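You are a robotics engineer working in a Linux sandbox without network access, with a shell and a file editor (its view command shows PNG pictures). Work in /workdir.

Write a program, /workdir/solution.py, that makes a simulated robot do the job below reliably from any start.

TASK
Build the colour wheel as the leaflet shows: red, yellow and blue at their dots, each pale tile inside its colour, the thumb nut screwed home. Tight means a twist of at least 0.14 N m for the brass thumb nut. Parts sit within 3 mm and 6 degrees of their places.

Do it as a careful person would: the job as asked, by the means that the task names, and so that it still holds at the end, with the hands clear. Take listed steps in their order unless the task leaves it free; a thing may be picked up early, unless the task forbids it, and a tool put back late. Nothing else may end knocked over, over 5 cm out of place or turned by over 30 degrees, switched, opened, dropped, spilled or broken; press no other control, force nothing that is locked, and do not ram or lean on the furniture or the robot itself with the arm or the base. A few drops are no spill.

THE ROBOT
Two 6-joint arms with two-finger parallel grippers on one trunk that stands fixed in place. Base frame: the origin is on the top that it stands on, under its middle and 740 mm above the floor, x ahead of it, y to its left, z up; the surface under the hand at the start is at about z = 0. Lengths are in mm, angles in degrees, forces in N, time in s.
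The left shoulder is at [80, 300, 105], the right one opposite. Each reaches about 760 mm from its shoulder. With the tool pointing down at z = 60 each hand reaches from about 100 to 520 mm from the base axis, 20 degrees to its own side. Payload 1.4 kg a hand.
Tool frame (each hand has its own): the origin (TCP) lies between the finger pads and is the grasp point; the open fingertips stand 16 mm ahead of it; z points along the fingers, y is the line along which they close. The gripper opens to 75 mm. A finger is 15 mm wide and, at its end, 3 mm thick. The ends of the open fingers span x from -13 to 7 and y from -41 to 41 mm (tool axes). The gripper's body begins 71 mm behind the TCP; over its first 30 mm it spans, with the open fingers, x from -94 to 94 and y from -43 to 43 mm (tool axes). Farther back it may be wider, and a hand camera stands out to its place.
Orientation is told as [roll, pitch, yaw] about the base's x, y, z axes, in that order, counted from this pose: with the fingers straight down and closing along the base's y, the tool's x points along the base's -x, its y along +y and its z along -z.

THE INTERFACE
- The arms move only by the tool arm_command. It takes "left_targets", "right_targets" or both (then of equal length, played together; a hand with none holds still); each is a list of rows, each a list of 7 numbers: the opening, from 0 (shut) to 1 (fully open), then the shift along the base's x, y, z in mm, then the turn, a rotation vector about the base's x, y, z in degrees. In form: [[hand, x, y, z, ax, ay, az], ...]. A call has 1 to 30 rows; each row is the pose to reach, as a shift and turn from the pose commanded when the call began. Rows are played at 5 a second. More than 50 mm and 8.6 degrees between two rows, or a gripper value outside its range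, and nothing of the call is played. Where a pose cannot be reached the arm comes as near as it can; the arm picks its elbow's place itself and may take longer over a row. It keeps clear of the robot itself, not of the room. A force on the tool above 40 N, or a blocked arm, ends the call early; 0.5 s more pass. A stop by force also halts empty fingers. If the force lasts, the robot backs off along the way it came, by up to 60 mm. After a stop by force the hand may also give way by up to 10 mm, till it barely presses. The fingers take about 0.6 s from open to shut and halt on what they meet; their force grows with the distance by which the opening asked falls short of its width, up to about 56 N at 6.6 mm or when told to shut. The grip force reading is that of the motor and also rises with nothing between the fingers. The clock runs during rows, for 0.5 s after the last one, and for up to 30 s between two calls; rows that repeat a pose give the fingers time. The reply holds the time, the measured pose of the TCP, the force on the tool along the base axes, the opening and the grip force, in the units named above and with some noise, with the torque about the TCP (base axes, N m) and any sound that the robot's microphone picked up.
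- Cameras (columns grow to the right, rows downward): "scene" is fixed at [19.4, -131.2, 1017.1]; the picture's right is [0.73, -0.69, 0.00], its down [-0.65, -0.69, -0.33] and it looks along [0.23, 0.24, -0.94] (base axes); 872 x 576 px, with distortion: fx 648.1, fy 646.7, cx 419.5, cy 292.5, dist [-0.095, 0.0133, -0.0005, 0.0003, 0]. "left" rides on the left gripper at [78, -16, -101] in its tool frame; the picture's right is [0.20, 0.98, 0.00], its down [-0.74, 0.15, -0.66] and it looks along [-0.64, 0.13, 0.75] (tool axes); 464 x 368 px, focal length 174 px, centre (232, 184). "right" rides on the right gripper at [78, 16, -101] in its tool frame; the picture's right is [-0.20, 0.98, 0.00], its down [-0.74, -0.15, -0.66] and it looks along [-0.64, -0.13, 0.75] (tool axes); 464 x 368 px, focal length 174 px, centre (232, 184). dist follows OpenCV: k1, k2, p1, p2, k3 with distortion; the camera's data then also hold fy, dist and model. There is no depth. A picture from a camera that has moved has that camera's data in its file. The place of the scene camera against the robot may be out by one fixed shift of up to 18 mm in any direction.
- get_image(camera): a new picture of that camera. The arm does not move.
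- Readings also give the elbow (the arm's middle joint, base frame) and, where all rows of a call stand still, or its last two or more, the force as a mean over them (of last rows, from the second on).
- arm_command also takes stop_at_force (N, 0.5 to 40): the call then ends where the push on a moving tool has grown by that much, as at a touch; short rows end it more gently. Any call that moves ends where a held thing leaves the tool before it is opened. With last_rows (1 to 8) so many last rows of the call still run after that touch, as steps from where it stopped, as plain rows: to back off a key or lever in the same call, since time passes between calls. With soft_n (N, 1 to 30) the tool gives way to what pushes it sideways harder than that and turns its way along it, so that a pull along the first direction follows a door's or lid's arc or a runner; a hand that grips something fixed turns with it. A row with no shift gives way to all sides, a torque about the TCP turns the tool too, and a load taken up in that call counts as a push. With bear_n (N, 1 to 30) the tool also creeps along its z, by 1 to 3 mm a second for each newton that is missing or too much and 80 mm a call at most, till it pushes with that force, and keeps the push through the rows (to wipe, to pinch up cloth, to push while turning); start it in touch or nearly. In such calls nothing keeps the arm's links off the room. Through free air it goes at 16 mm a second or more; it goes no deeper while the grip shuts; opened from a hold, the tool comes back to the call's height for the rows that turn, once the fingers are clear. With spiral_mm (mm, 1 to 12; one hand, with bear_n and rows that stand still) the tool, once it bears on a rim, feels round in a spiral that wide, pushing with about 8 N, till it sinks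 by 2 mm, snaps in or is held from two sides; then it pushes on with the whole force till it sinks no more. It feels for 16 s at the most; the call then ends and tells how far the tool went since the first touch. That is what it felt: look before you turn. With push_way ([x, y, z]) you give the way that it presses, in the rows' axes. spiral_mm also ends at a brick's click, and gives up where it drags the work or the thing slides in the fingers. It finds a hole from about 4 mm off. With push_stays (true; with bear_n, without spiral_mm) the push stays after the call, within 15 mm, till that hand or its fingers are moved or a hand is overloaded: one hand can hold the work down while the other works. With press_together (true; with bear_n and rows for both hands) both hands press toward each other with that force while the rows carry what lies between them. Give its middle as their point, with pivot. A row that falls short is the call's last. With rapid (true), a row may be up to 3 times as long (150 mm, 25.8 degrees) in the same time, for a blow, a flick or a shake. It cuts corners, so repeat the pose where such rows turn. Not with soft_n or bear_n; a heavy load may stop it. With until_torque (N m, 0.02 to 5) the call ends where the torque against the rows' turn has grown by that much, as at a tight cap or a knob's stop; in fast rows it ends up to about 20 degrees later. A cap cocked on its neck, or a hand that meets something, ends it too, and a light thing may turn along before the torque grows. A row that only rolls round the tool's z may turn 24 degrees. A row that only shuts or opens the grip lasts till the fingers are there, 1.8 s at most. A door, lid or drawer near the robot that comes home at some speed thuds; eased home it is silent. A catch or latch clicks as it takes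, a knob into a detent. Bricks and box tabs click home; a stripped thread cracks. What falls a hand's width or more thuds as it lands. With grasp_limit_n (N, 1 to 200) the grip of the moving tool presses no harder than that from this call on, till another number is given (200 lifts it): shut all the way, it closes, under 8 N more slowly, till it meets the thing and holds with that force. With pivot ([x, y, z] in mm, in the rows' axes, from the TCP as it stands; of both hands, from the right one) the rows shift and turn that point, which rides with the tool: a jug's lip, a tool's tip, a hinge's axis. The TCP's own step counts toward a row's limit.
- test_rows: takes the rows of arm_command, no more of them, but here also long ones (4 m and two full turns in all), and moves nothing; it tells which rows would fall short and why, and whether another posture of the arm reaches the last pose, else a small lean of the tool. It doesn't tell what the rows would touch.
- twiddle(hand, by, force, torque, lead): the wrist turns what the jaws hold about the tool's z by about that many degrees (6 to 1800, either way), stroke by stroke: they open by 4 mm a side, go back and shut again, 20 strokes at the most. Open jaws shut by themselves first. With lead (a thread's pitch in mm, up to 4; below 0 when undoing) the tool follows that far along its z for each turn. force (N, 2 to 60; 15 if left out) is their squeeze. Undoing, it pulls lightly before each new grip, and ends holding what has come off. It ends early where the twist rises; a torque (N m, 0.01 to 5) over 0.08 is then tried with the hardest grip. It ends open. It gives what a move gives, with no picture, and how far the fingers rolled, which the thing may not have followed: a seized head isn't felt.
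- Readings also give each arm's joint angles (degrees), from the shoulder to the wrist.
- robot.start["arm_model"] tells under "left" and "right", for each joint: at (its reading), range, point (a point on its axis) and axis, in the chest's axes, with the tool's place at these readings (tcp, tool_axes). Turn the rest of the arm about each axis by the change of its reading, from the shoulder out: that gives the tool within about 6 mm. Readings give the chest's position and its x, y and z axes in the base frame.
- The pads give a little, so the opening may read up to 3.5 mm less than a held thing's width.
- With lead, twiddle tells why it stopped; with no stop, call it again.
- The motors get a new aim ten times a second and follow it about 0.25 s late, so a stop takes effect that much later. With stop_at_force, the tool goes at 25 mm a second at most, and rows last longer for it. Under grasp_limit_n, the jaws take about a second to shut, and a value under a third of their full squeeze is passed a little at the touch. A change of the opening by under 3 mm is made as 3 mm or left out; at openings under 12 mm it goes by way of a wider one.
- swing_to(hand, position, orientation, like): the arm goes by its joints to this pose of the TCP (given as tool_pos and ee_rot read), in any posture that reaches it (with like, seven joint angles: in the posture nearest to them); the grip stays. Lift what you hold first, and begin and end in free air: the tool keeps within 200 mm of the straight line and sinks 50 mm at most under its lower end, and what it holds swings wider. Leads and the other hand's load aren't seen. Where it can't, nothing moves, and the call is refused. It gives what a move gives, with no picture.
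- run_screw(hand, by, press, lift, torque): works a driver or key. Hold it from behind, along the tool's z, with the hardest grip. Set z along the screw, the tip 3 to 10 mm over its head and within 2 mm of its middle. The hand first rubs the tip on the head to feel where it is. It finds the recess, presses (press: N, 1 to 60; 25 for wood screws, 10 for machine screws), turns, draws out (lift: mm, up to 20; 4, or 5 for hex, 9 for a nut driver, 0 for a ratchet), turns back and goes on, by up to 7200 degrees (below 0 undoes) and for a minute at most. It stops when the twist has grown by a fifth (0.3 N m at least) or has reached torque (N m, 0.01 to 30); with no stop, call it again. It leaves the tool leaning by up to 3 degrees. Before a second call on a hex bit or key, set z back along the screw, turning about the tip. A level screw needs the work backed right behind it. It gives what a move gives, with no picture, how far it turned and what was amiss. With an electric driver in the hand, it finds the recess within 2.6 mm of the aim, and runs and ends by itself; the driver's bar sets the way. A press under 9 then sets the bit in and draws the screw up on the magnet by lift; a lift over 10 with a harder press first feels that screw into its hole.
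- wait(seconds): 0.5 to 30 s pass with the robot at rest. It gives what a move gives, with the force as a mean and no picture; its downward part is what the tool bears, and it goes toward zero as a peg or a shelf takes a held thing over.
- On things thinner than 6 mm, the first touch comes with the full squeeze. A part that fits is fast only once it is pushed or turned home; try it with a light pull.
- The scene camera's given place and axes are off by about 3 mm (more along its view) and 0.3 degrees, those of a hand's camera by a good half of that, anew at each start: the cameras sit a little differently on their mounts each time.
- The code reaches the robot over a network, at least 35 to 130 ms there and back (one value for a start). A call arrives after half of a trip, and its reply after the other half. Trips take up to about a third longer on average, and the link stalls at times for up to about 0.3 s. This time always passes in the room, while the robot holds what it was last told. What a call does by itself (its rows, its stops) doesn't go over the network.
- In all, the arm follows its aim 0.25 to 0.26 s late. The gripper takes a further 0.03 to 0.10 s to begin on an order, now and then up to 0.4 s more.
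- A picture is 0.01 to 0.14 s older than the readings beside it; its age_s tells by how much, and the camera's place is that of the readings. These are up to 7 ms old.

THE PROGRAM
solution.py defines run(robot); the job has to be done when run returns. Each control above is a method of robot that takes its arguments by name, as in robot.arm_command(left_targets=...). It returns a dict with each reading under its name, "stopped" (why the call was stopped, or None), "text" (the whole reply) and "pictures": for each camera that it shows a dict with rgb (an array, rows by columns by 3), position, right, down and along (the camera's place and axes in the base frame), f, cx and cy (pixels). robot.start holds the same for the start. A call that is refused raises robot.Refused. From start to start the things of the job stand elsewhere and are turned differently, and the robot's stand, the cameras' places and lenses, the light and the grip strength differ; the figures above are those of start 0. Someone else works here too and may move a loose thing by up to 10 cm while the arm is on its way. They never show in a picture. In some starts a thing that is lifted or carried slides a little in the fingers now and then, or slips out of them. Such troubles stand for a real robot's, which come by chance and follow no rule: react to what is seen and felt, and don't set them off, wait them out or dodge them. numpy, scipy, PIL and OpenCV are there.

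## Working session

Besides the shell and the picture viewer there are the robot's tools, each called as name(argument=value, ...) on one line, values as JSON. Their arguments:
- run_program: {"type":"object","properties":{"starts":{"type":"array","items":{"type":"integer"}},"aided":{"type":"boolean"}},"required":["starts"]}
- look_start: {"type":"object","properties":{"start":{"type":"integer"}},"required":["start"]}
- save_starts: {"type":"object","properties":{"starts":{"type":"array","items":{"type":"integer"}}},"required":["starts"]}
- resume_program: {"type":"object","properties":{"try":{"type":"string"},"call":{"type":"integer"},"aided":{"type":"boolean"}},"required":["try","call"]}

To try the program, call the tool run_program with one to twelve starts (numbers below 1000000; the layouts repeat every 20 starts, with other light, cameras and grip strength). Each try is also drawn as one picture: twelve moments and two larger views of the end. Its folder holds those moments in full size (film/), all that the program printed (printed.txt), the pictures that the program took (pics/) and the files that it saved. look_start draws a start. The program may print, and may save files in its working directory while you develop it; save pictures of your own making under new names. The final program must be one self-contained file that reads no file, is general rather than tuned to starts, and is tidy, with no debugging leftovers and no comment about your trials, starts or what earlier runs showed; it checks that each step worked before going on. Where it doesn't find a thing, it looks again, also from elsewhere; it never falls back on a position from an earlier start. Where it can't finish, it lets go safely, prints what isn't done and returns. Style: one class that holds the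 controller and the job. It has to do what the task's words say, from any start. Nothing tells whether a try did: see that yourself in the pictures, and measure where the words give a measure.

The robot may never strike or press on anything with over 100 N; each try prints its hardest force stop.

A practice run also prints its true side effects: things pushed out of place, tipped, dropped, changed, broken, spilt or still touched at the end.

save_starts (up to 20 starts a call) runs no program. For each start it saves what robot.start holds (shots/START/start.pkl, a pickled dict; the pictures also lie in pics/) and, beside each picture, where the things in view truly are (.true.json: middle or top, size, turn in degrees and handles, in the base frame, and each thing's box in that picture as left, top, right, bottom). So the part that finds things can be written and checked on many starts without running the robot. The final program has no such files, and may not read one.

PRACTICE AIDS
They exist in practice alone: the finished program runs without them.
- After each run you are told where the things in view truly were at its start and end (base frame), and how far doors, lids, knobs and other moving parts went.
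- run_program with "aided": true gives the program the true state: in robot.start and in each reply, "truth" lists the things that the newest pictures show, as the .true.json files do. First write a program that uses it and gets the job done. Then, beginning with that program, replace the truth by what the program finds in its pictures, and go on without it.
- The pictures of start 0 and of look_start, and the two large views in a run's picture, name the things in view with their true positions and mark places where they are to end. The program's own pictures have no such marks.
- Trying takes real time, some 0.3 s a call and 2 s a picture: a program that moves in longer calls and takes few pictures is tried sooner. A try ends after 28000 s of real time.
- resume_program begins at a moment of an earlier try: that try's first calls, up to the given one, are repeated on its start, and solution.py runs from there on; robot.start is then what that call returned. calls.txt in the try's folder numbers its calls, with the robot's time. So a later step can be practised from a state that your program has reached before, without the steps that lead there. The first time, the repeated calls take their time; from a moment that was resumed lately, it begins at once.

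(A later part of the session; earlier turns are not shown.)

View /workdir/tmp/leaf.png

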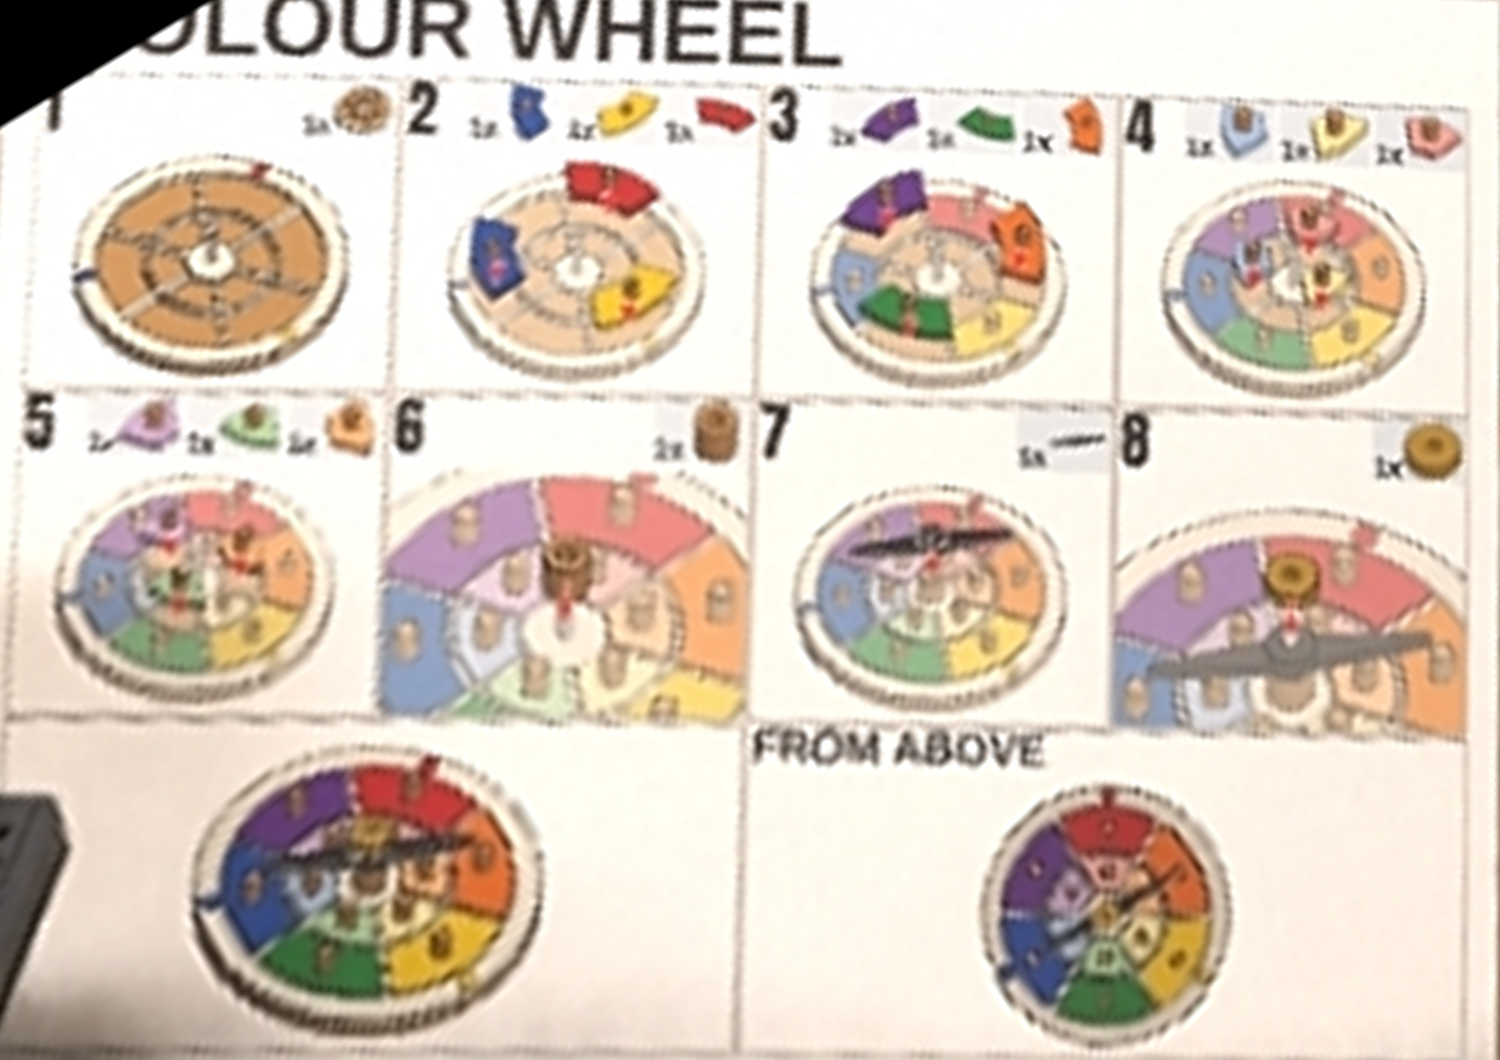

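View /workdir/tmp/m0.png

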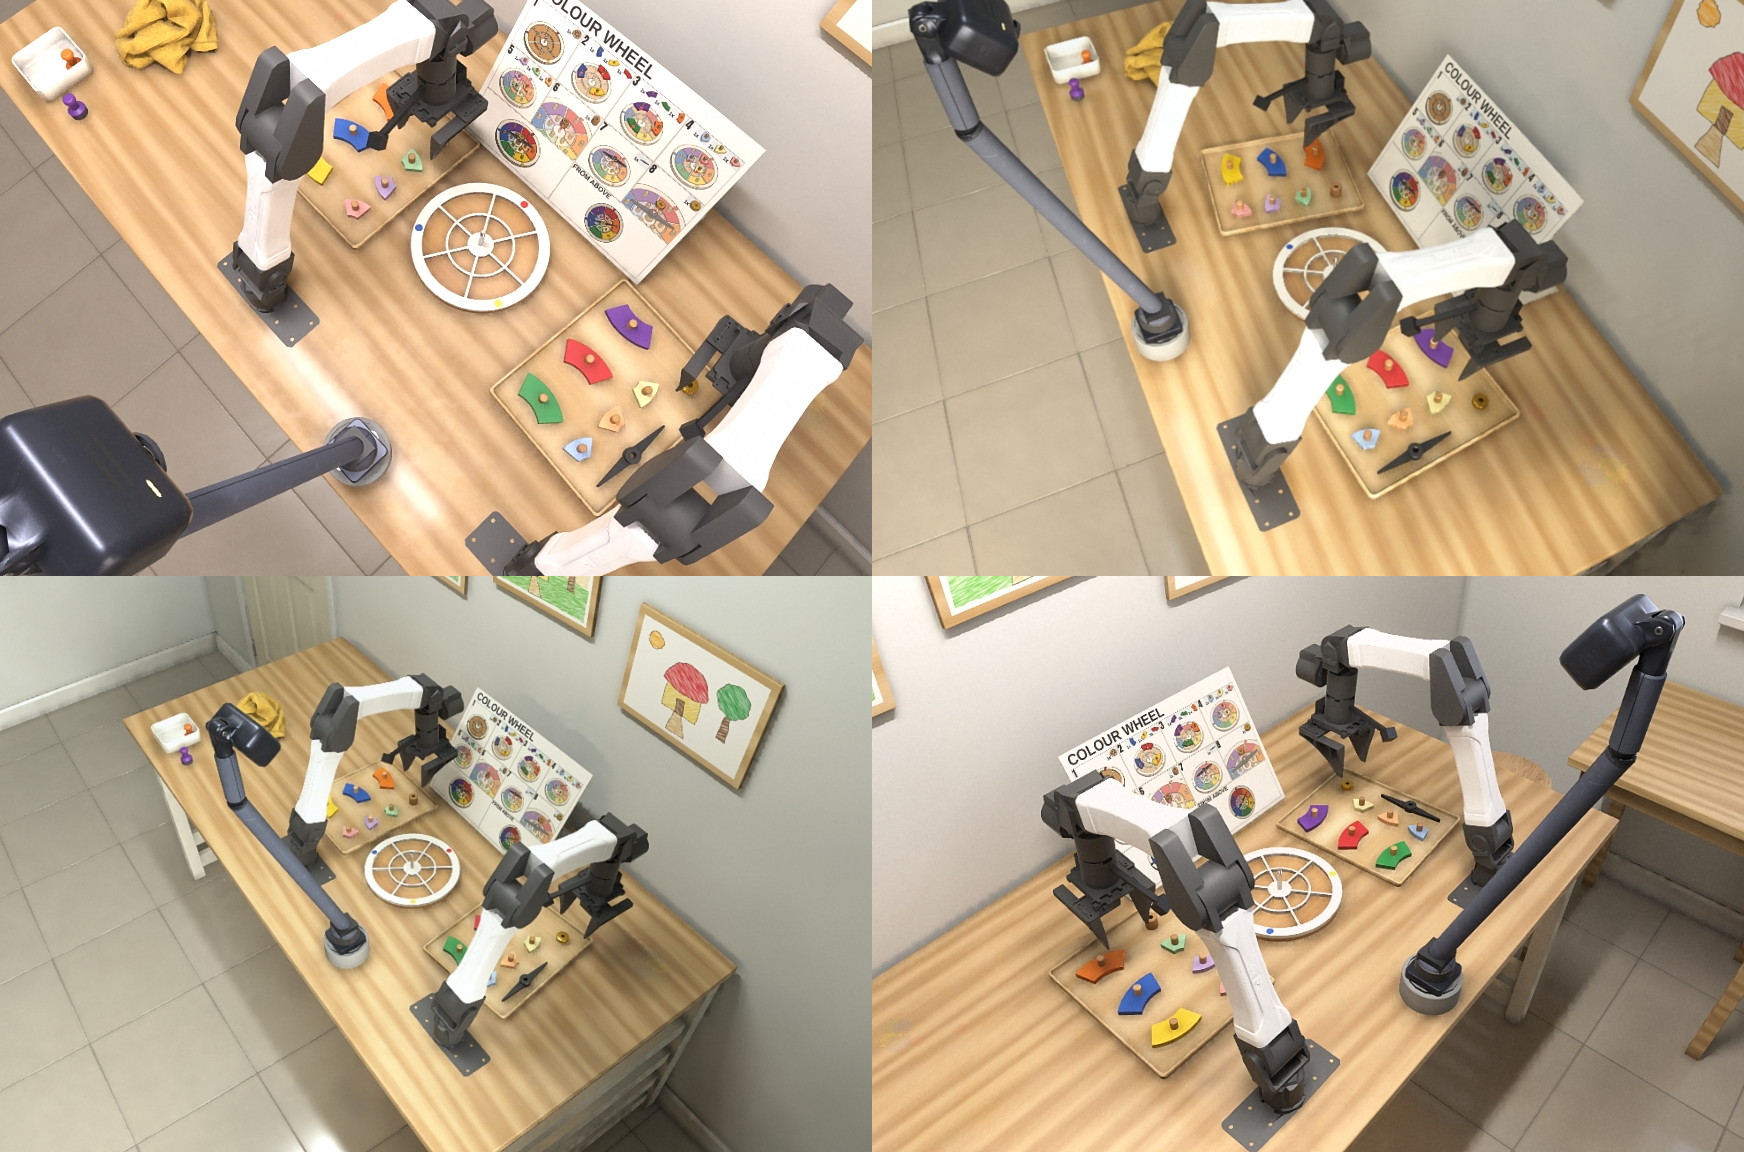

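View /workdir/tmp/m4.png

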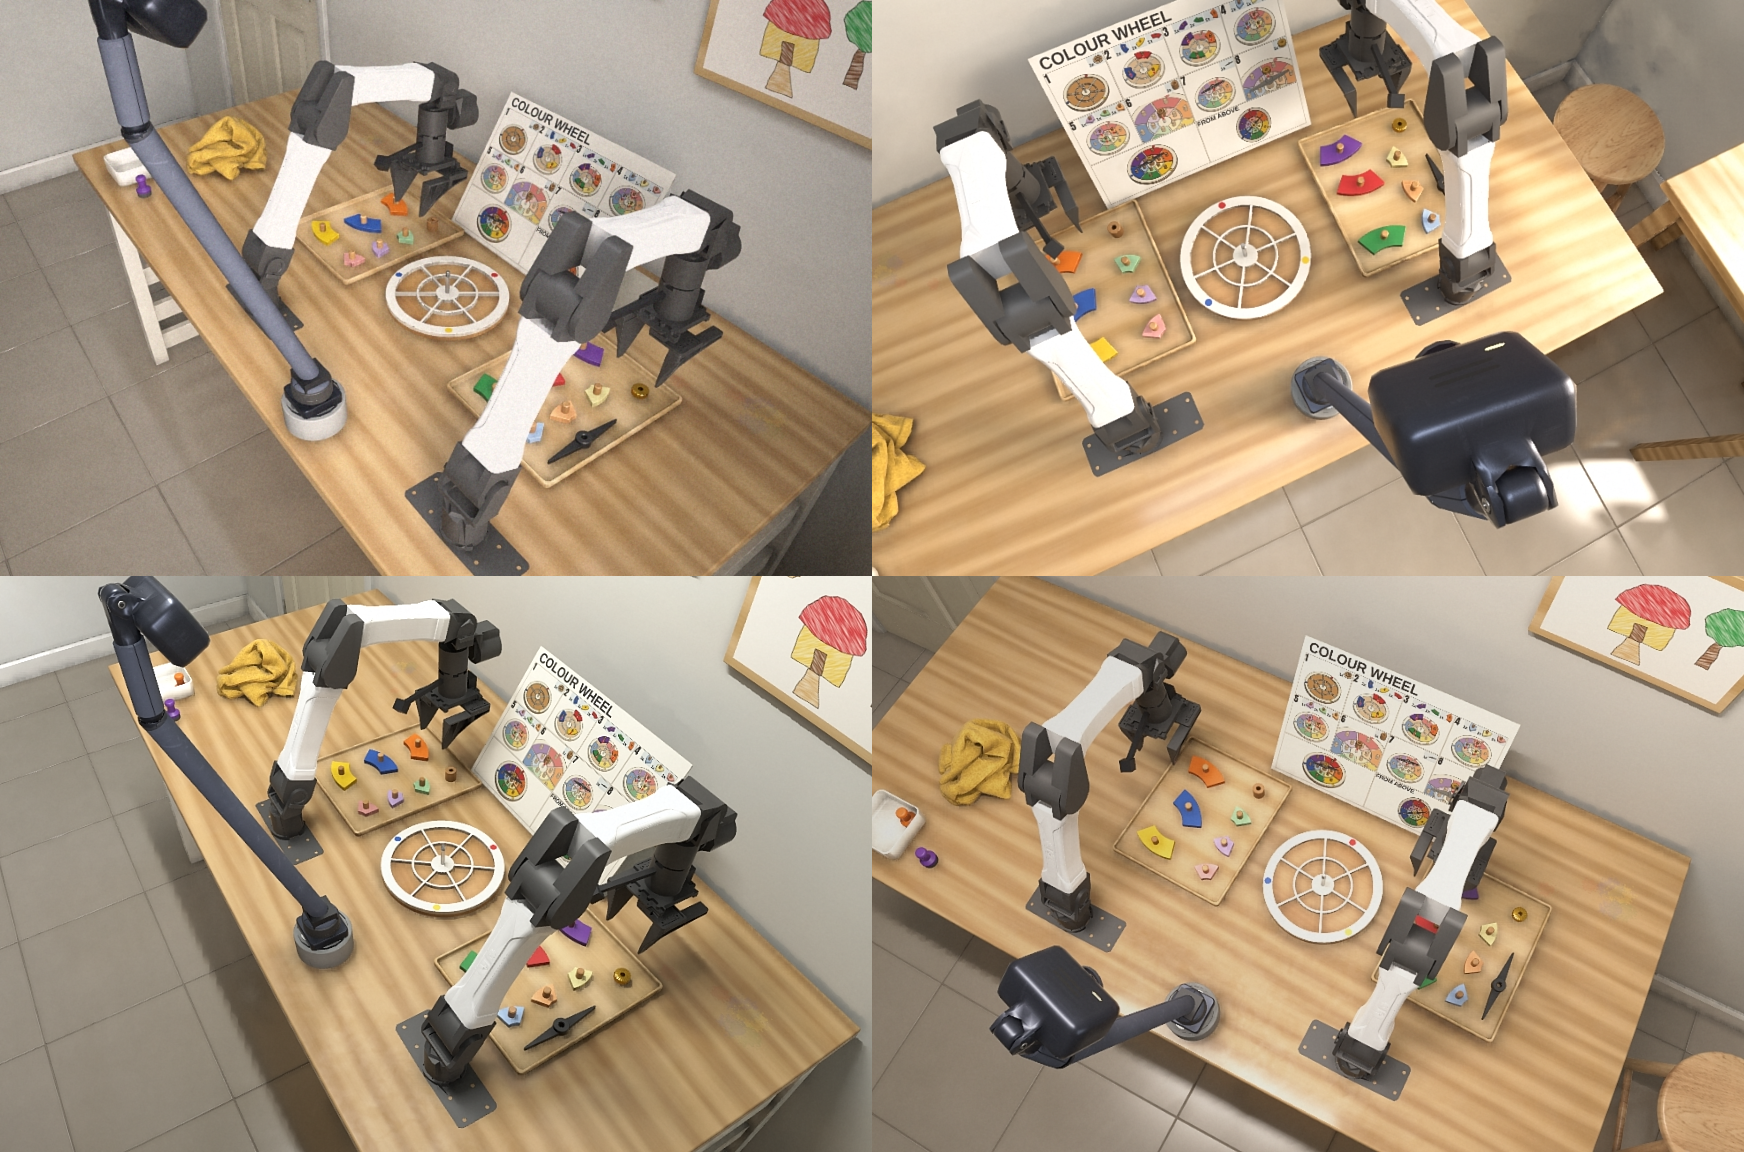

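View /workdir/tmp/m12.png

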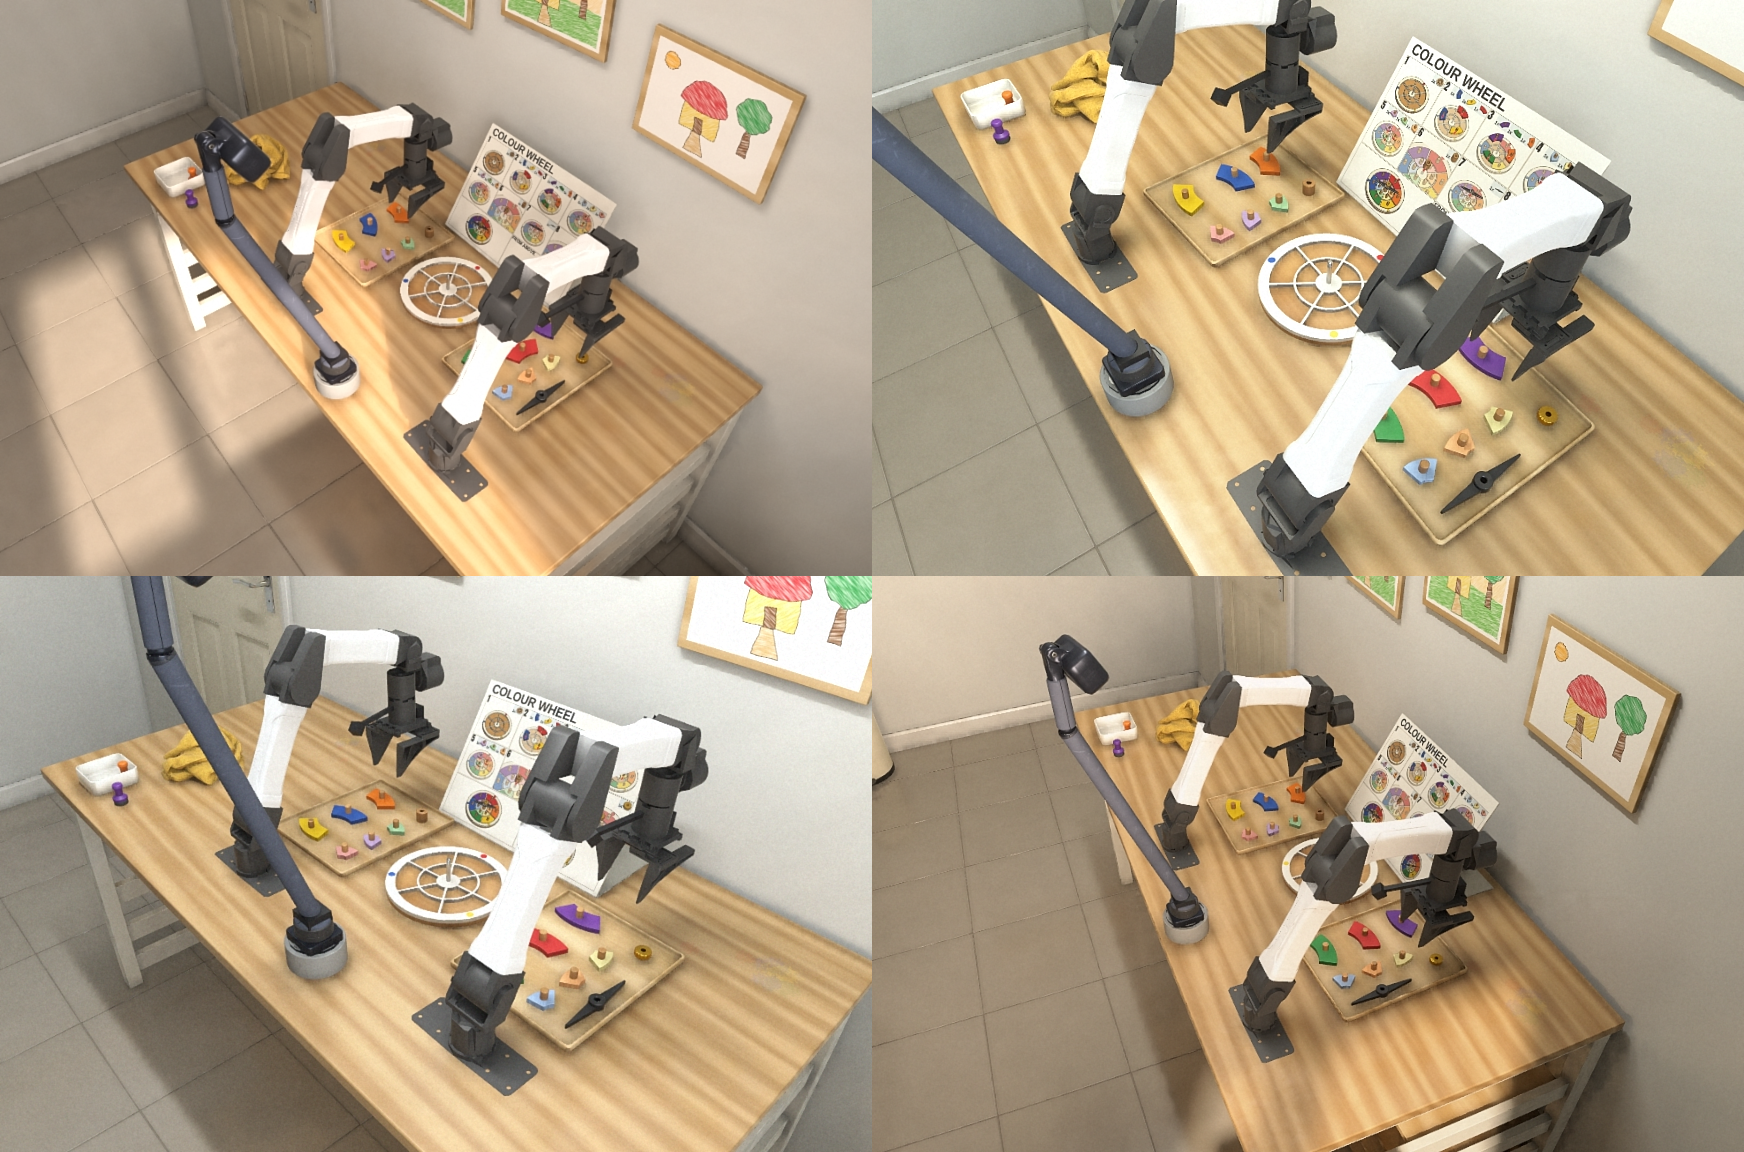

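View /workdir/tmp/m16.png

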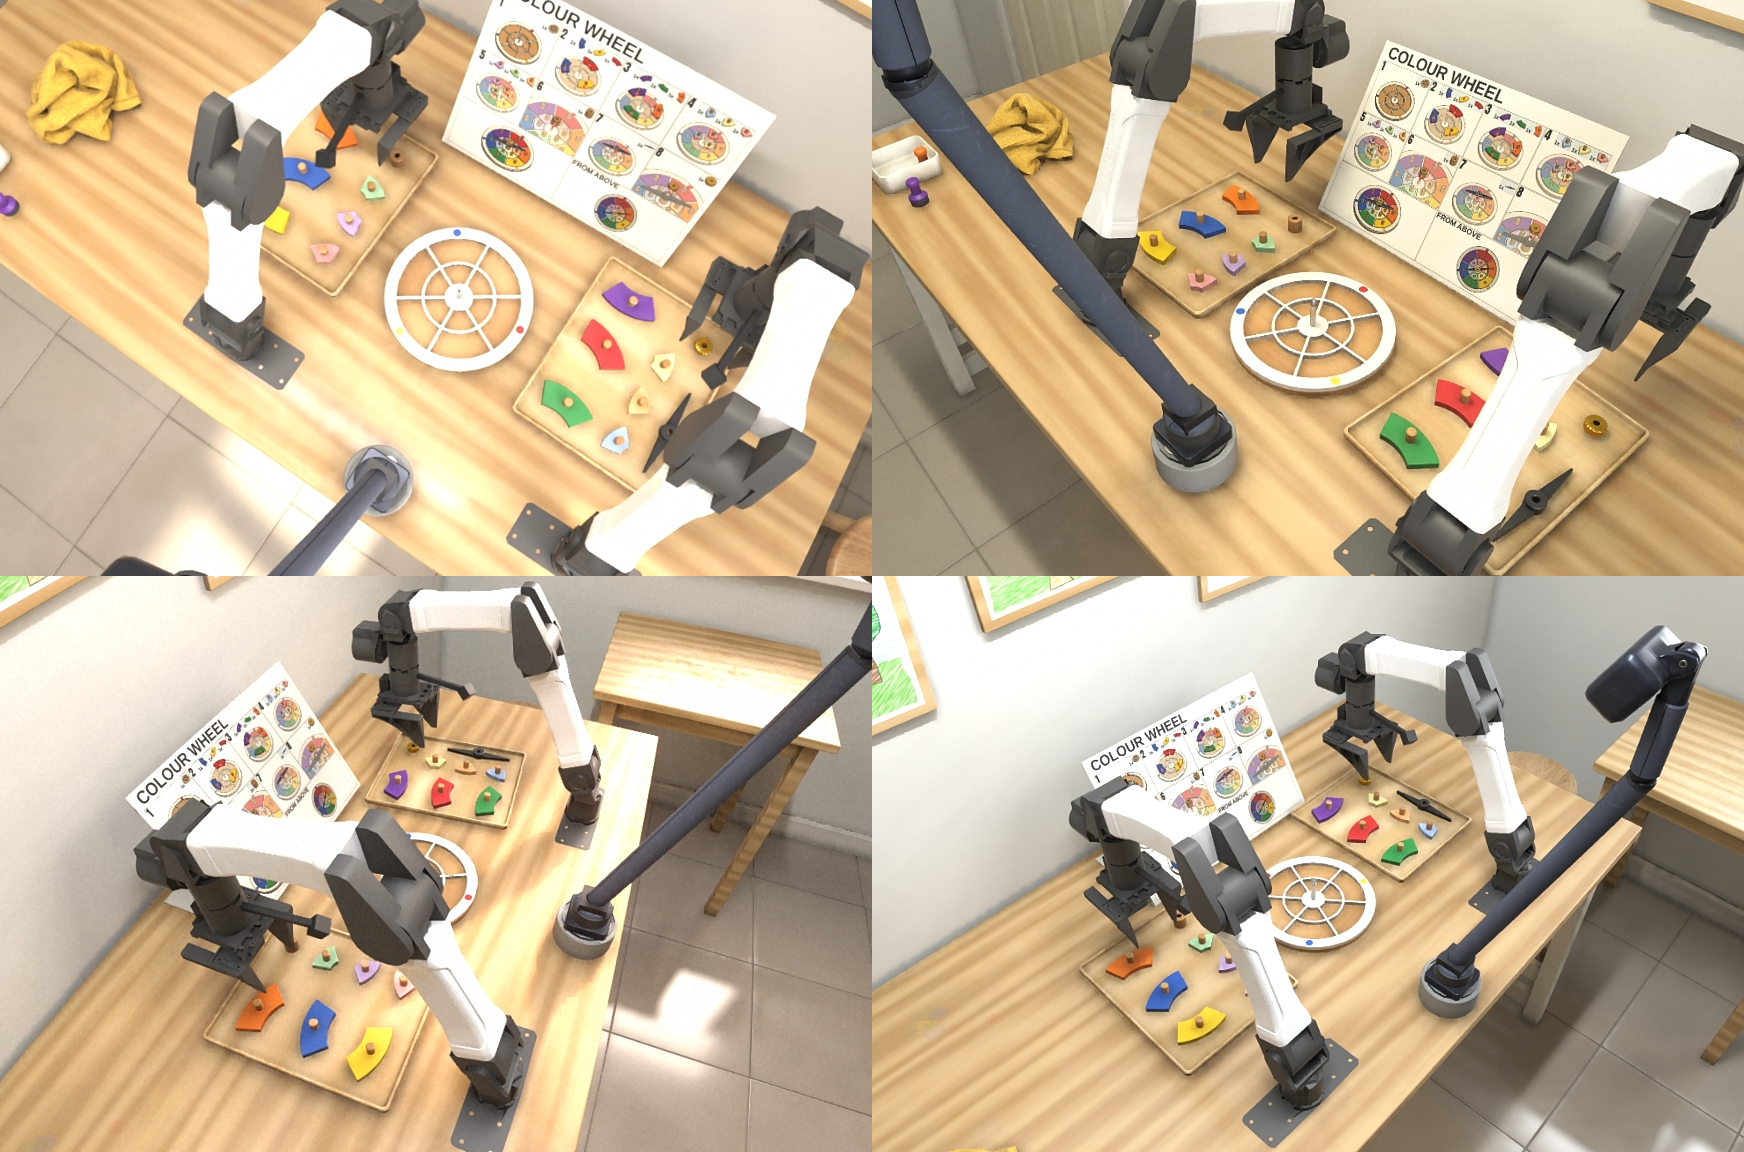

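look_start(start=17)

```text
time_s: 0.0
left_tool_pos: [397.6, 295.6, 110.9]
left_ee_rot: [-0.3, 0.8, 0.2]
left_force: [0.1, 0.9, 0.6]
left_ft_torque: [0.01, -0.01, 0.03]
left_width: 75.1
left_gripper_force: 0.1
left_joint angles: [0.5, 25.3, 0.0, 77.0, 78.5, 89.7, 0.7]
left_elbow: [193.0, 298.9, 344.3]
right_tool_pos: [398.5, -295.7, 119.0]
right_ee_rot: [0.5, 1.5, 0.0]
right_force: [-0.3, 0.5, -0.4]
right_ft_torque: [-0.02, 0.01, 0.0]
right_width: 75.1
right_gripper_force: 0.0
right_joint angles: [0.5, 26.3, 0.0, 73.8, 81.4, 89.5, 0.5]
right_elbow: [197.0, -298.9, 342.1]
chest position: [0.1, -0.0, 105.1]
chest axes: [[1.0, 0.0, 0.0], [0.0, 1.0, 0.0], [0.0, 0.0, 1.0]]
pictures: runs/002_start17/pics/000_scene.png, runs/002_start17/pics/000_right.png, runs/002_start17/pics/000_left.png
```

View /workdir/runs/002_start17/pics/000_scene.png

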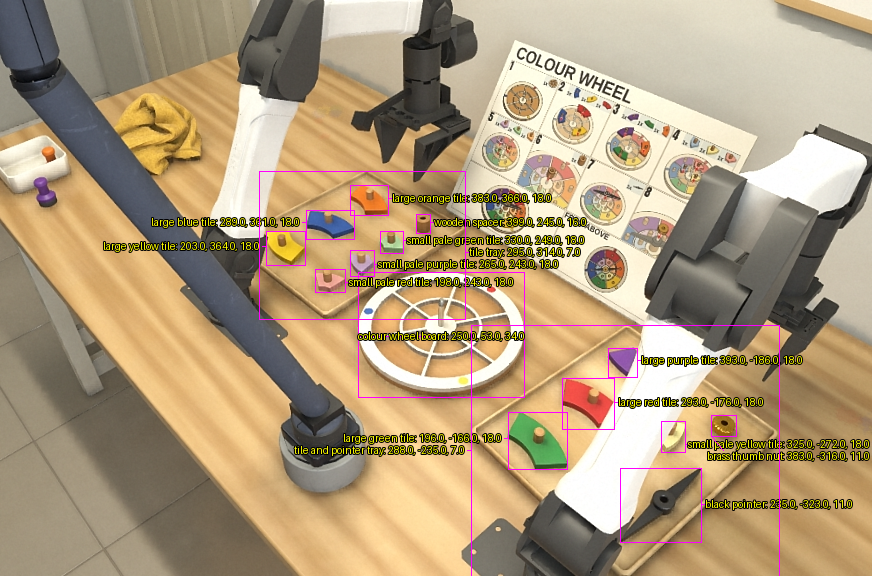

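```bash
cd /workdir; python3 -c "
import cv2, numpy as np
for c in ['left','right']:
    ims=[cv2.imread(f'shots/{i}/pics/000_{c}.png') for i in range(20)]
    cv2.imwrite(f'tmp/h_{c}.png',np.vstack([np.hstack(ims[k:k+4]) for k in range(0,12,4)]))
import json
for i in range(20):
    print(i,json.load(open(f'shots/{i}/pics/000_left.json')))
import numpy as np
for i in range(20):
    t=json.load(open(f'shots/{i}/pics/000_scene.true.json'))['things']
    print(i,' '.join('%d,%d/%d'%(x['centre'][0],x['centre'][1],x['yaw']) for x in t))
"; ls runs runs/*
```

```text
0 {'position': [320.4, 279.3, 219.3], 'right': [-0.2055, 0.9787, -0.0044], 'down': [0.7514, 0.1607, 0.64], 'along': [0.6271, 0.1281, -0.7684], 'f': 173.7, 'cx': 232.0, 'cy': 184.0, 'age_s': 0.046}
1 {'position': [321.1, 280.2, 215.0], 'right': [-0.2045, 0.9789, -0.0034], 'down': [0.7503, 0.1589, 0.6418], 'along': [0.6287, 0.1287, -0.7669], 'f': 173.7, 'cx': 232.0, 'cy': 184.0, 'age_s': 0.027}
2 {'position': [319.0, 280.2, 217.8], 'right': [-0.2041, 0.979, 0.0001], 'down': [0.7582, 0.1579, 0.6326], 'along': [0.6193, 0.1292, -0.7745], 'f': 173.7, 'cx': 232.0, 'cy': 184.0, 'age_s': 0.094}
3 {'position': [319.8, 280.3, 221.5], 'right': [-0.2073, 0.9783, -0.0011], 'down': [0.7523, 0.1602, 0.639], 'along': [0.6252, 0.1317, -0.7692], 'f': 173.7, 'cx': 232.0, 'cy': 184.0, 'age_s': 0.022}
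4 {'position': [320.9, 280.0, 207.8], 'right': [-0.2038, 0.979, -0.0048], 'down': [0.7482, 0.1588, 0.6441], 'along': [0.6313, 0.1277, -0.7649], 'f': 173.7, 'cx': 232.0, 'cy': 184.0, 'age_s': 0.034}
5 {'position': [321.7, 279.9, 215.4], 'right': [-0.2048, 0.9788, -0.0042], 'down': [0.7492, 0.1595, 0.6428], 'along': [0.6299, 0.1285, -0.7659], 'f': 173.7, 'cx': 232.0, 'cy': 184.0, 'age_s': 0.031}
6 {'position': [320.3, 279.9, 216.2], 'right': [-0.2064, 0.9785, -0.0041], 'down': [0.7523, 0.1614, 0.6388], 'along': [0.6257, 0.1287, -0.7694], 'f': 173.7, 'cx': 232.0, 'cy': 184.0, 'age_s': 0.053}
7 {'position': [319.7, 279.7, 220.3], 'right': [-0.2044, 0.9789, -0.0029], 'down': [0.7499, 0.1585, 0.6422], 'along': [0.6291, 0.1291, -0.7665], 'f': 173.7, 'cx': 232.0, 'cy': 184.0, 'age_s': 0.037}
8 {'position': [320.9, 279.6, 215.3], 'right': [-0.2045, 0.9789, -0.0026], 'down': [0.7506, 0.1585, 0.6415], 'along': [0.6284, 0.1292, -0.7671], 'f': 173.7, 'cx': 232.0, 'cy': 184.0, 'age_s': 0.038}
9 {'position': [322.1, 280.2, 214.1], 'right': [-0.2036, 0.9791, -0.0028], 'down': [0.746, 0.157, 0.6472], 'along': [0.6341, 0.1298, -0.7623], 'f': 173.7, 'cx': 232.0, 'cy': 184.0, 'age_s': 0.048}
10 {'position': [321.6, 280.3, 221.3], 'right': [-0.2095, 0.9778, 0.0042], 'down': [0.7421, 0.1562, 0.6518], 'along': [0.6367, 0.1396, -0.7583], 'f': 173.7, 'cx': 232.0, 'cy': 184.0, 'age_s': 0.04}
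11 {'position': [320.9, 280.1, 215.1], 'right': [-0.204, 0.979, -0.0054], 'down': [0.7468, 0.1592, 0.6457], 'along': [0.6329, 0.1277, -0.7636], 'f': 173.7, 'cx': 232.0, 'cy': 184.0, 'age_s': 0.035}
12 {'position': [321.0, 280.2, 215.6], 'right': [-0.2031, 0.9791, -0.0035], 'down': [0.7497, 0.1578, 0.6427], 'along': [0.6298, 0.128, -0.7661], 'f': 173.7, 'cx': 232.0, 'cy': 184.0, 'age_s': 0.019}
13 {'position': [322.2, 280.0, 213.6], 'right': [-0.2044, 0.9789, -0.0036], 'down': [0.7454, 0.158, 0.6475], 'along': [0.6345, 0.1297, -0.762], 'f': 173.7, 'cx': 232.0, 'cy': 184.0, 'age_s': 0.024}
14 {'position': [320.3, 279.7, 215.7], 'right': [-0.2039, 0.979, -0.0026], 'down': [0.7513, 0.1582, 0.6407], 'along': [0.6277, 0.1287, -0.7678], 'f': 173.7, 'cx': 232.0, 'cy': 184.0, 'age_s': 0.032}
15 {'position': [320.5, 280.3, 215.5], 'right': [-0.2035, 0.979, -0.0034], 'down': [0.7498, 0.158, 0.6425], 'along': [0.6295, 0.1283, -0.7663], 'f': 173.7, 'cx': 232.0, 'cy': 184.0, 'age_s': 0.117}
16 {'position': [320.5, 279.9, 208.4], 'right': [-0.2064, 0.9785, -0.0037], 'down': [0.7495, 0.1605, 0.6423], 'along': [0.629, 0.1298, -0.7664], 'f': 173.7, 'cx': 232.0, 'cy': 184.0, 'age_s': 0.03}
17 {'position': [320.9, 280.3, 212.8], 'right': [-0.2061, 0.9785, -0.0036], 'down': [0.7466, 0.1597, 0.6459], 'along': [0.6325, 0.1304, -0.7635], 'f': 173.7, 'cx': 232.0, 'cy': 184.0, 'age_s': 0.031}
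18 {'position': [320.7, 279.3, 215.2], 'right': [-0.203, 0.9792, -0.0064], 'down': [0.7488, 0.1594, 0.6434], 'along': [0.631, 0.1258, -0.7654], 'f': 173.7, 'cx': 232.0, 'cy': 184.0, 'age_s': 0.026}
19 {'position': [320.7, 279.7, 215.9], 'right': [-0.2065, 0.9785, -0.0024], 'down': [0.7501, 0.1599, 0.6418], 'along': [0.6283, 0.1308, -0.767], 'f': 173.7, 'cx': 232.0, 'cy': 184.0, 'age_s': 0.032}
0 374,117/-89 356,-140/-86 454,431/-102 273,431/80 258,-132/-100 360,427/-76 456,-149/92 266,311/-60 319,-233/1 389,-236/-174 399,314/-110 249,-227/-24 334,310/70 468,310/-90 300,-288/-94 448,-279/86
1 339,-5/-91 333,-225/-77 442,314/-111 264,343/71 235,-233/-91 349,325/-85 433,-216/101 238,226/-69 312,-321/10 382,-313/-165 370,208/-119 242,-328/-15 305,214/61 437,192/-99 303,-380/-85 447,-346/95
2 253,106/-94 292,-143/-75 381,427/-102 201,426/80 195,-154/-89 287,422/-76 393,-132/103 194,306/-60 275,-241/12 344,-230/-163 327,310/-110 205,-249/-13 262,305/70 396,306/-90 267,-299/-83 410,-261/97
3 335,-5/-88 329,-221/-78 444,326/-103 263,330/79 231,-226/-92 350,324/-77 429,-215/100 254,210/-61 305,-317/9 375,-311/-166 387,211/-111 235,-322/-16 322,207/69 456,205/-91 294,-375/-86 439,-345/94
4 349,107/-97 350,-142/-84 454,431/-102 273,431/80 252,-138/-98 360,409/117 451,-147/94 266,311/-60 317,-236/3 387,-236/-172 399,314/-110 247,-233/-22 334,310/70 468,310/-90 300,-292/-92 448,-277/88
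5 270,17/-91 313,-234/78 404,331/-102 223,331/80 194,-222/-98 310,327/-76 392,-231/94 216,211/-60 259,-320/3 329,-320/-172 349,214/-110 189,-318/-22 284,210/70 418,210/-90 242,-376/-92 390,-361/88
6 268,48/-97 293,-188/-81 404,381/-102 223,381/80 195,-189/-95 310,377/-76 394,-186/97 216,261/-60 266,-283/6 336,-279/-169 349,264/-110 196,-285/-19 284,260/70 418,260/-90 252,-340/-89 399,-317/91
7 331,-102/-97 353,-332/-84 446,226/-104 266,234/78 255,-328/-98 354,214/-129 454,-337/94 254,114/-62 320,-426/3 390,-426/-172 387,112/-112 250,-423/-22 321,110/68 455,105/-92 303,-482/-92 450,-467/88
8 323,88/-90 365,-120/-82 444,401/-105 264,412/77 267,-120/-96 350,403/-79 465,-122/96 251,292/-63 335,-215/5 405,-213/-170 383,288/-113 265,-215/-20 318,287/67 452,280/-93 320,-272/-90 467,-252/90
9 358,-6/-88 348,-247/-175 437,319/-103 257,322/79 245,-213/-101 343,316/-77 443,-232/91 248,202/-61 305,-314/0 375,-318/-175 381,203/-111 235,-308/-25 316,199/69 450,198/-91 286,-370/-95 434,-362/85
10 313,4/-86 352,-242/-87 454,331/-102 273,331/80 254,-233/-101 360,327/-76 452,-252/91 266,211/-60 315,-334/0 384,-338/-175 399,214/-110 245,-328/-25 334,210/70 468,210/-90 295,-390/-95 443,-382/85
11 351,-52/-85 347,-283/-81 440,274/-101 260,270/81 249,-283/-95 346,268/-75 448,-282/97 255,150/-59 319,-378/6 389,-375/-169 388,156/-109 249,-379/-19 323,150/71 457,154/-89 305,-435/-89 452,-413/91
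12 362,59/-84 375,-194/-5 447,378/-102 267,379/80 265,-160/-96 357,387/-118 464,-163/96 260,259/-60 333,-256/5 403,-254/-170 393,262/-110 263,-255/-20 328,257/70 462,257/-90 318,-313/-90 465,-293/90
13 343,-2/-92 353,-244/-83 435,335/-98 255,324/84 255,-242/-97 358,327/-76 454,-247/95 256,204/-56 323,-338/4 392,-337/-171 388,216/-106 252,-337/-21 323,207/74 457,216/-86 307,-395/-91 454,-377/89
14 294,-2/-83 297,-224/-83 404,331/-102 223,331/80 310,327/-76 398,-227/95 216,211/-60 266,-318/4 336,-317/-171 349,214/-110 196,-317/-21 284,210/70 418,210/-90 250,-375/-91 397,-357/89 315,280/-90
15 374,45/179 349,-184/-79 425,371/-101 245,370/81 251,-189/-93 331,367/-75 449,-179/99 239,250/-59 325,-280/8 394,-274/-167 372,254/-109 254,-284/-17 307,249/71 441,251/-89 313,-338/-87 459,-309/93
16 298,50/-176 353,-179/-117 435,385/-104 255,390/78 244,-173/-98 341,384/-78 443,-182/94 245,271/-62 309,-271/3 379,-271/-172 378,270/-112 239,-269/-22 313,267/68 447,264/-92 292,-327/-92 440,-312/88
17 250,53/-89 293,-176/-87 383,366/-101 203,364/81 196,-166/-101 289,361/-75 393,-186/91 198,243/-59 325,-272/-175 330,249/-109 265,243/71 399,245/-89 235,-323/-95 383,-316/85 295,314/-89 288,-235/-95
18 309,3/87 345,-245/-76 426,326/-101 246,323/81 247,-253/-90 332,321/-75 445,-236/102 241,203/-59 325,-342/11 394,-333/-164 374,209/-109 255,-348/-14 309,203/71 443,206/-89 315,-400/-84 460,-366/96
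19 305,2/-82 365,-220/-82 439,328/-103 258,332/79 267,-220/-96 345,326/-77 465,-222/96 335,-315/5 405,-313/-170 382,212/-111 265,-315/-20 316,209/69 450,207/-91 320,-372/-90 467,-352/90 349,279/-91
runs:
002_start17

runs/002_start17:
pics
```

View /workdir/tmp/h_right.png

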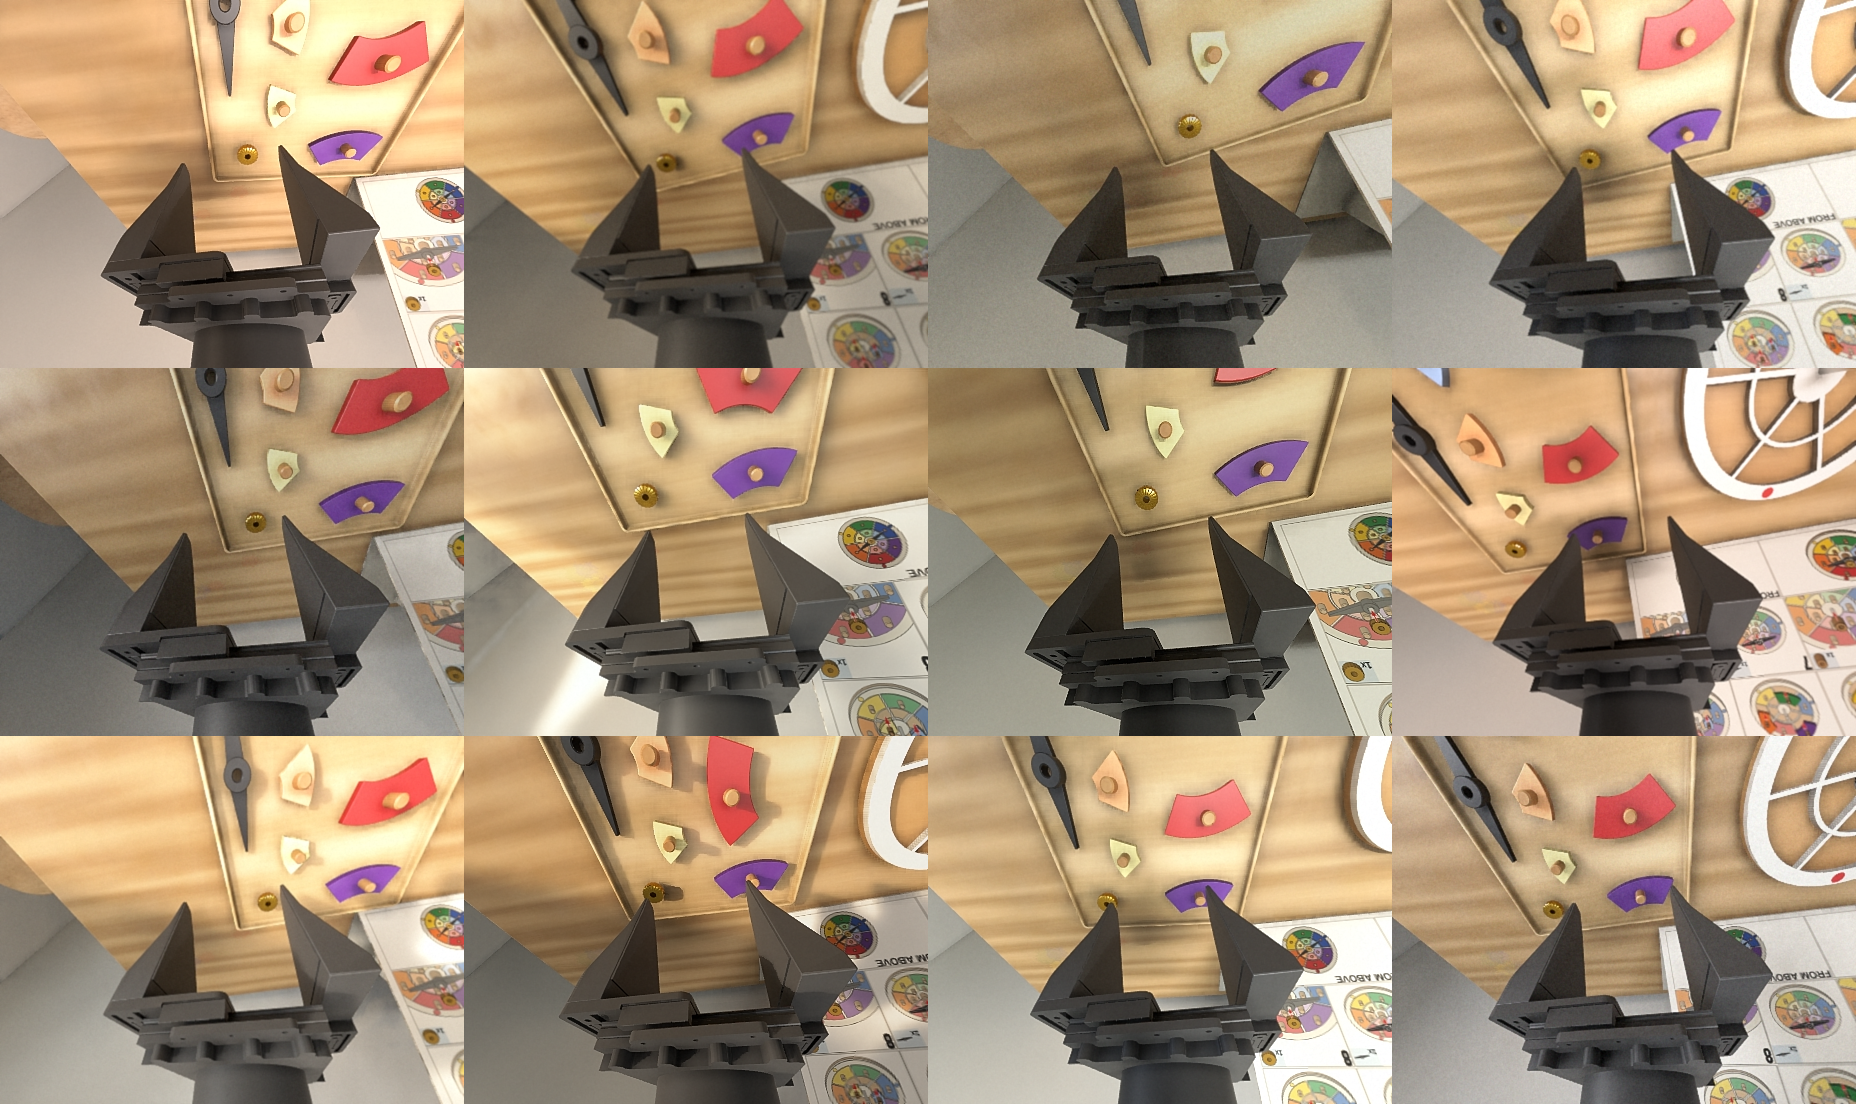

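```bash
cd /workdir; cat > exp_lib.py <<'EOF'
import numpy as np, pickle, time
from scipy.spatial.transform import Rotation as Rot
R0=np.diag([-1.,1,-1])
class X:
    def __init__(s,robot):
        s.r=robot; s.last=robot.start; s.log=[('start',{},robot.start)]; s.g={'left':1.,'right':1.}
    def call(s,name,**k):
        t=time.time()
        rep=getattr(s.r,name)(**k)
        s.log.append((name,k,rep))
        if 'left_tool_pos' in rep: s.last=rep
        return rep
    def pose(s,h):
        return np.array(s.last[h+'_tool_pos']), Rot.from_euler('xyz',s.last[h+'_ee_rot'],degrees=True)
    def rel(s,h,d=(0,0,0),rv=(0,0,0),g=None,step=30,astep=8,hold=0,**k):
        d=np.array(d,float); rv=np.array(rv,float)
        if g is not None: s.g[h]=g
        n=int(max(1,np.ceil(np.linalg.norm(d)/step),np.ceil(np.linalg.norm(rv)/astep)))
        rows=[[s.g[h],*map(float,d*(i+1)/n),*map(float,rv*(i+1)/n)] for i in range(n)]
        rows+=[rows[-1]]*hold
        return s.call('arm_command',**{h+'_targets':rows},**k)
    def go(s,h,p,rpy=(0,0,0),n=1,**k):
        for i in range(n):
            p0,r0=s.pose(h)
            rep=s.rel(h,np.array(p)-p0,(Rot.from_euler('xyz',rpy,degrees=True)*r0.inv()).as_rotvec(degrees=True),**k)
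        return rep
    def show(s,h,tag=''):
        l=s.last
        print(tag,l['time_s'],l[h+'_tool_pos'],l[h+'_ee_rot'],'F',l[h+'_force'],l[h+'_ft_torque'],'w',l[h+'_width'],l[h+'_gripper_force'],l[h+'_joint angles'],l['stopped'])
    def pic(s,c): return s.call('get_image',camera=c)
    def save(s): pickle.dump(s.log,open('log.pkl','wb'))
EOF
cat > exp_body.py <<'EOF'
def run(robot):
    x=X(robot)
    T={t['name']:t for t in robot.start['truth']['things']} if isinstance(robot.start['truth'],dict) else {t['name']:t for t in robot.start['truth']}
    print(robot.start['truth'])
    b=np.array(T['colour wheel board']['centre']); b[2]=0
    try:
        h='left'
        rep=x.go(h,b+[0,0,130]); print(rep['text']); print(rep.keys(), rep.get('pictures',{}).keys())
        x.show(h,'a')
        for i in range(3):
            x.go(h,b+[0,0,130]); x.show(h,'b')
        rep=x.pic(h); print(rep.keys(), rep['text'])
        for ax in range(3):
            for sgn in (1,-1):
                for i in range(8):
                    d=np.zeros(3); d[ax]=sgn*1.0
                    x.rel(h,d); x.show(h,'step %d %d'%(ax,sgn))
                x.pic(h)
        for yaw in (0,-40,-80,-120,-60,0,40,70):
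            x.go(h,b+[0,0,120],(0,0,yaw),n=2); x.show(h,'yaw'); x.pic(h)
        for off in ([40,0,105],[-60,0,105],[-60,-70,105],[0,70,105],[0,0,200],[0,0,160]):
            x.go(h,b+off,(0,0,0),n=2); x.show(h,'off'); x.pic(h)
        x.go(h,[400,300,150],n=2); x.pic(h)
        x.go(h,[400,380,150],(0,0,0),n=2); x.pic(h)
        h='right'
        x.go(h,[380,-200,150],n=2); x.pic(h)
        x.go(h,b+[0,0,130],(0,0,30),n=2); x.show(h); x.pic(h)
        x.go(h,b+[0,0,130],(0,0,0),n=2); x.show(h); x.pic(h)
        x.go(h,b+[0,-60,130],(0,0,60),n=2); x.show(h); x.pic(h)
        x.go(h,b+[0,-60,130],(0,0,-40),n=2); x.show(h); x.pic(h)
        x.pic('scene')
    finally:
        x.save()
EOF
cat exp_lib.py exp_body.py > solution.py
```

```text
(no output)
```

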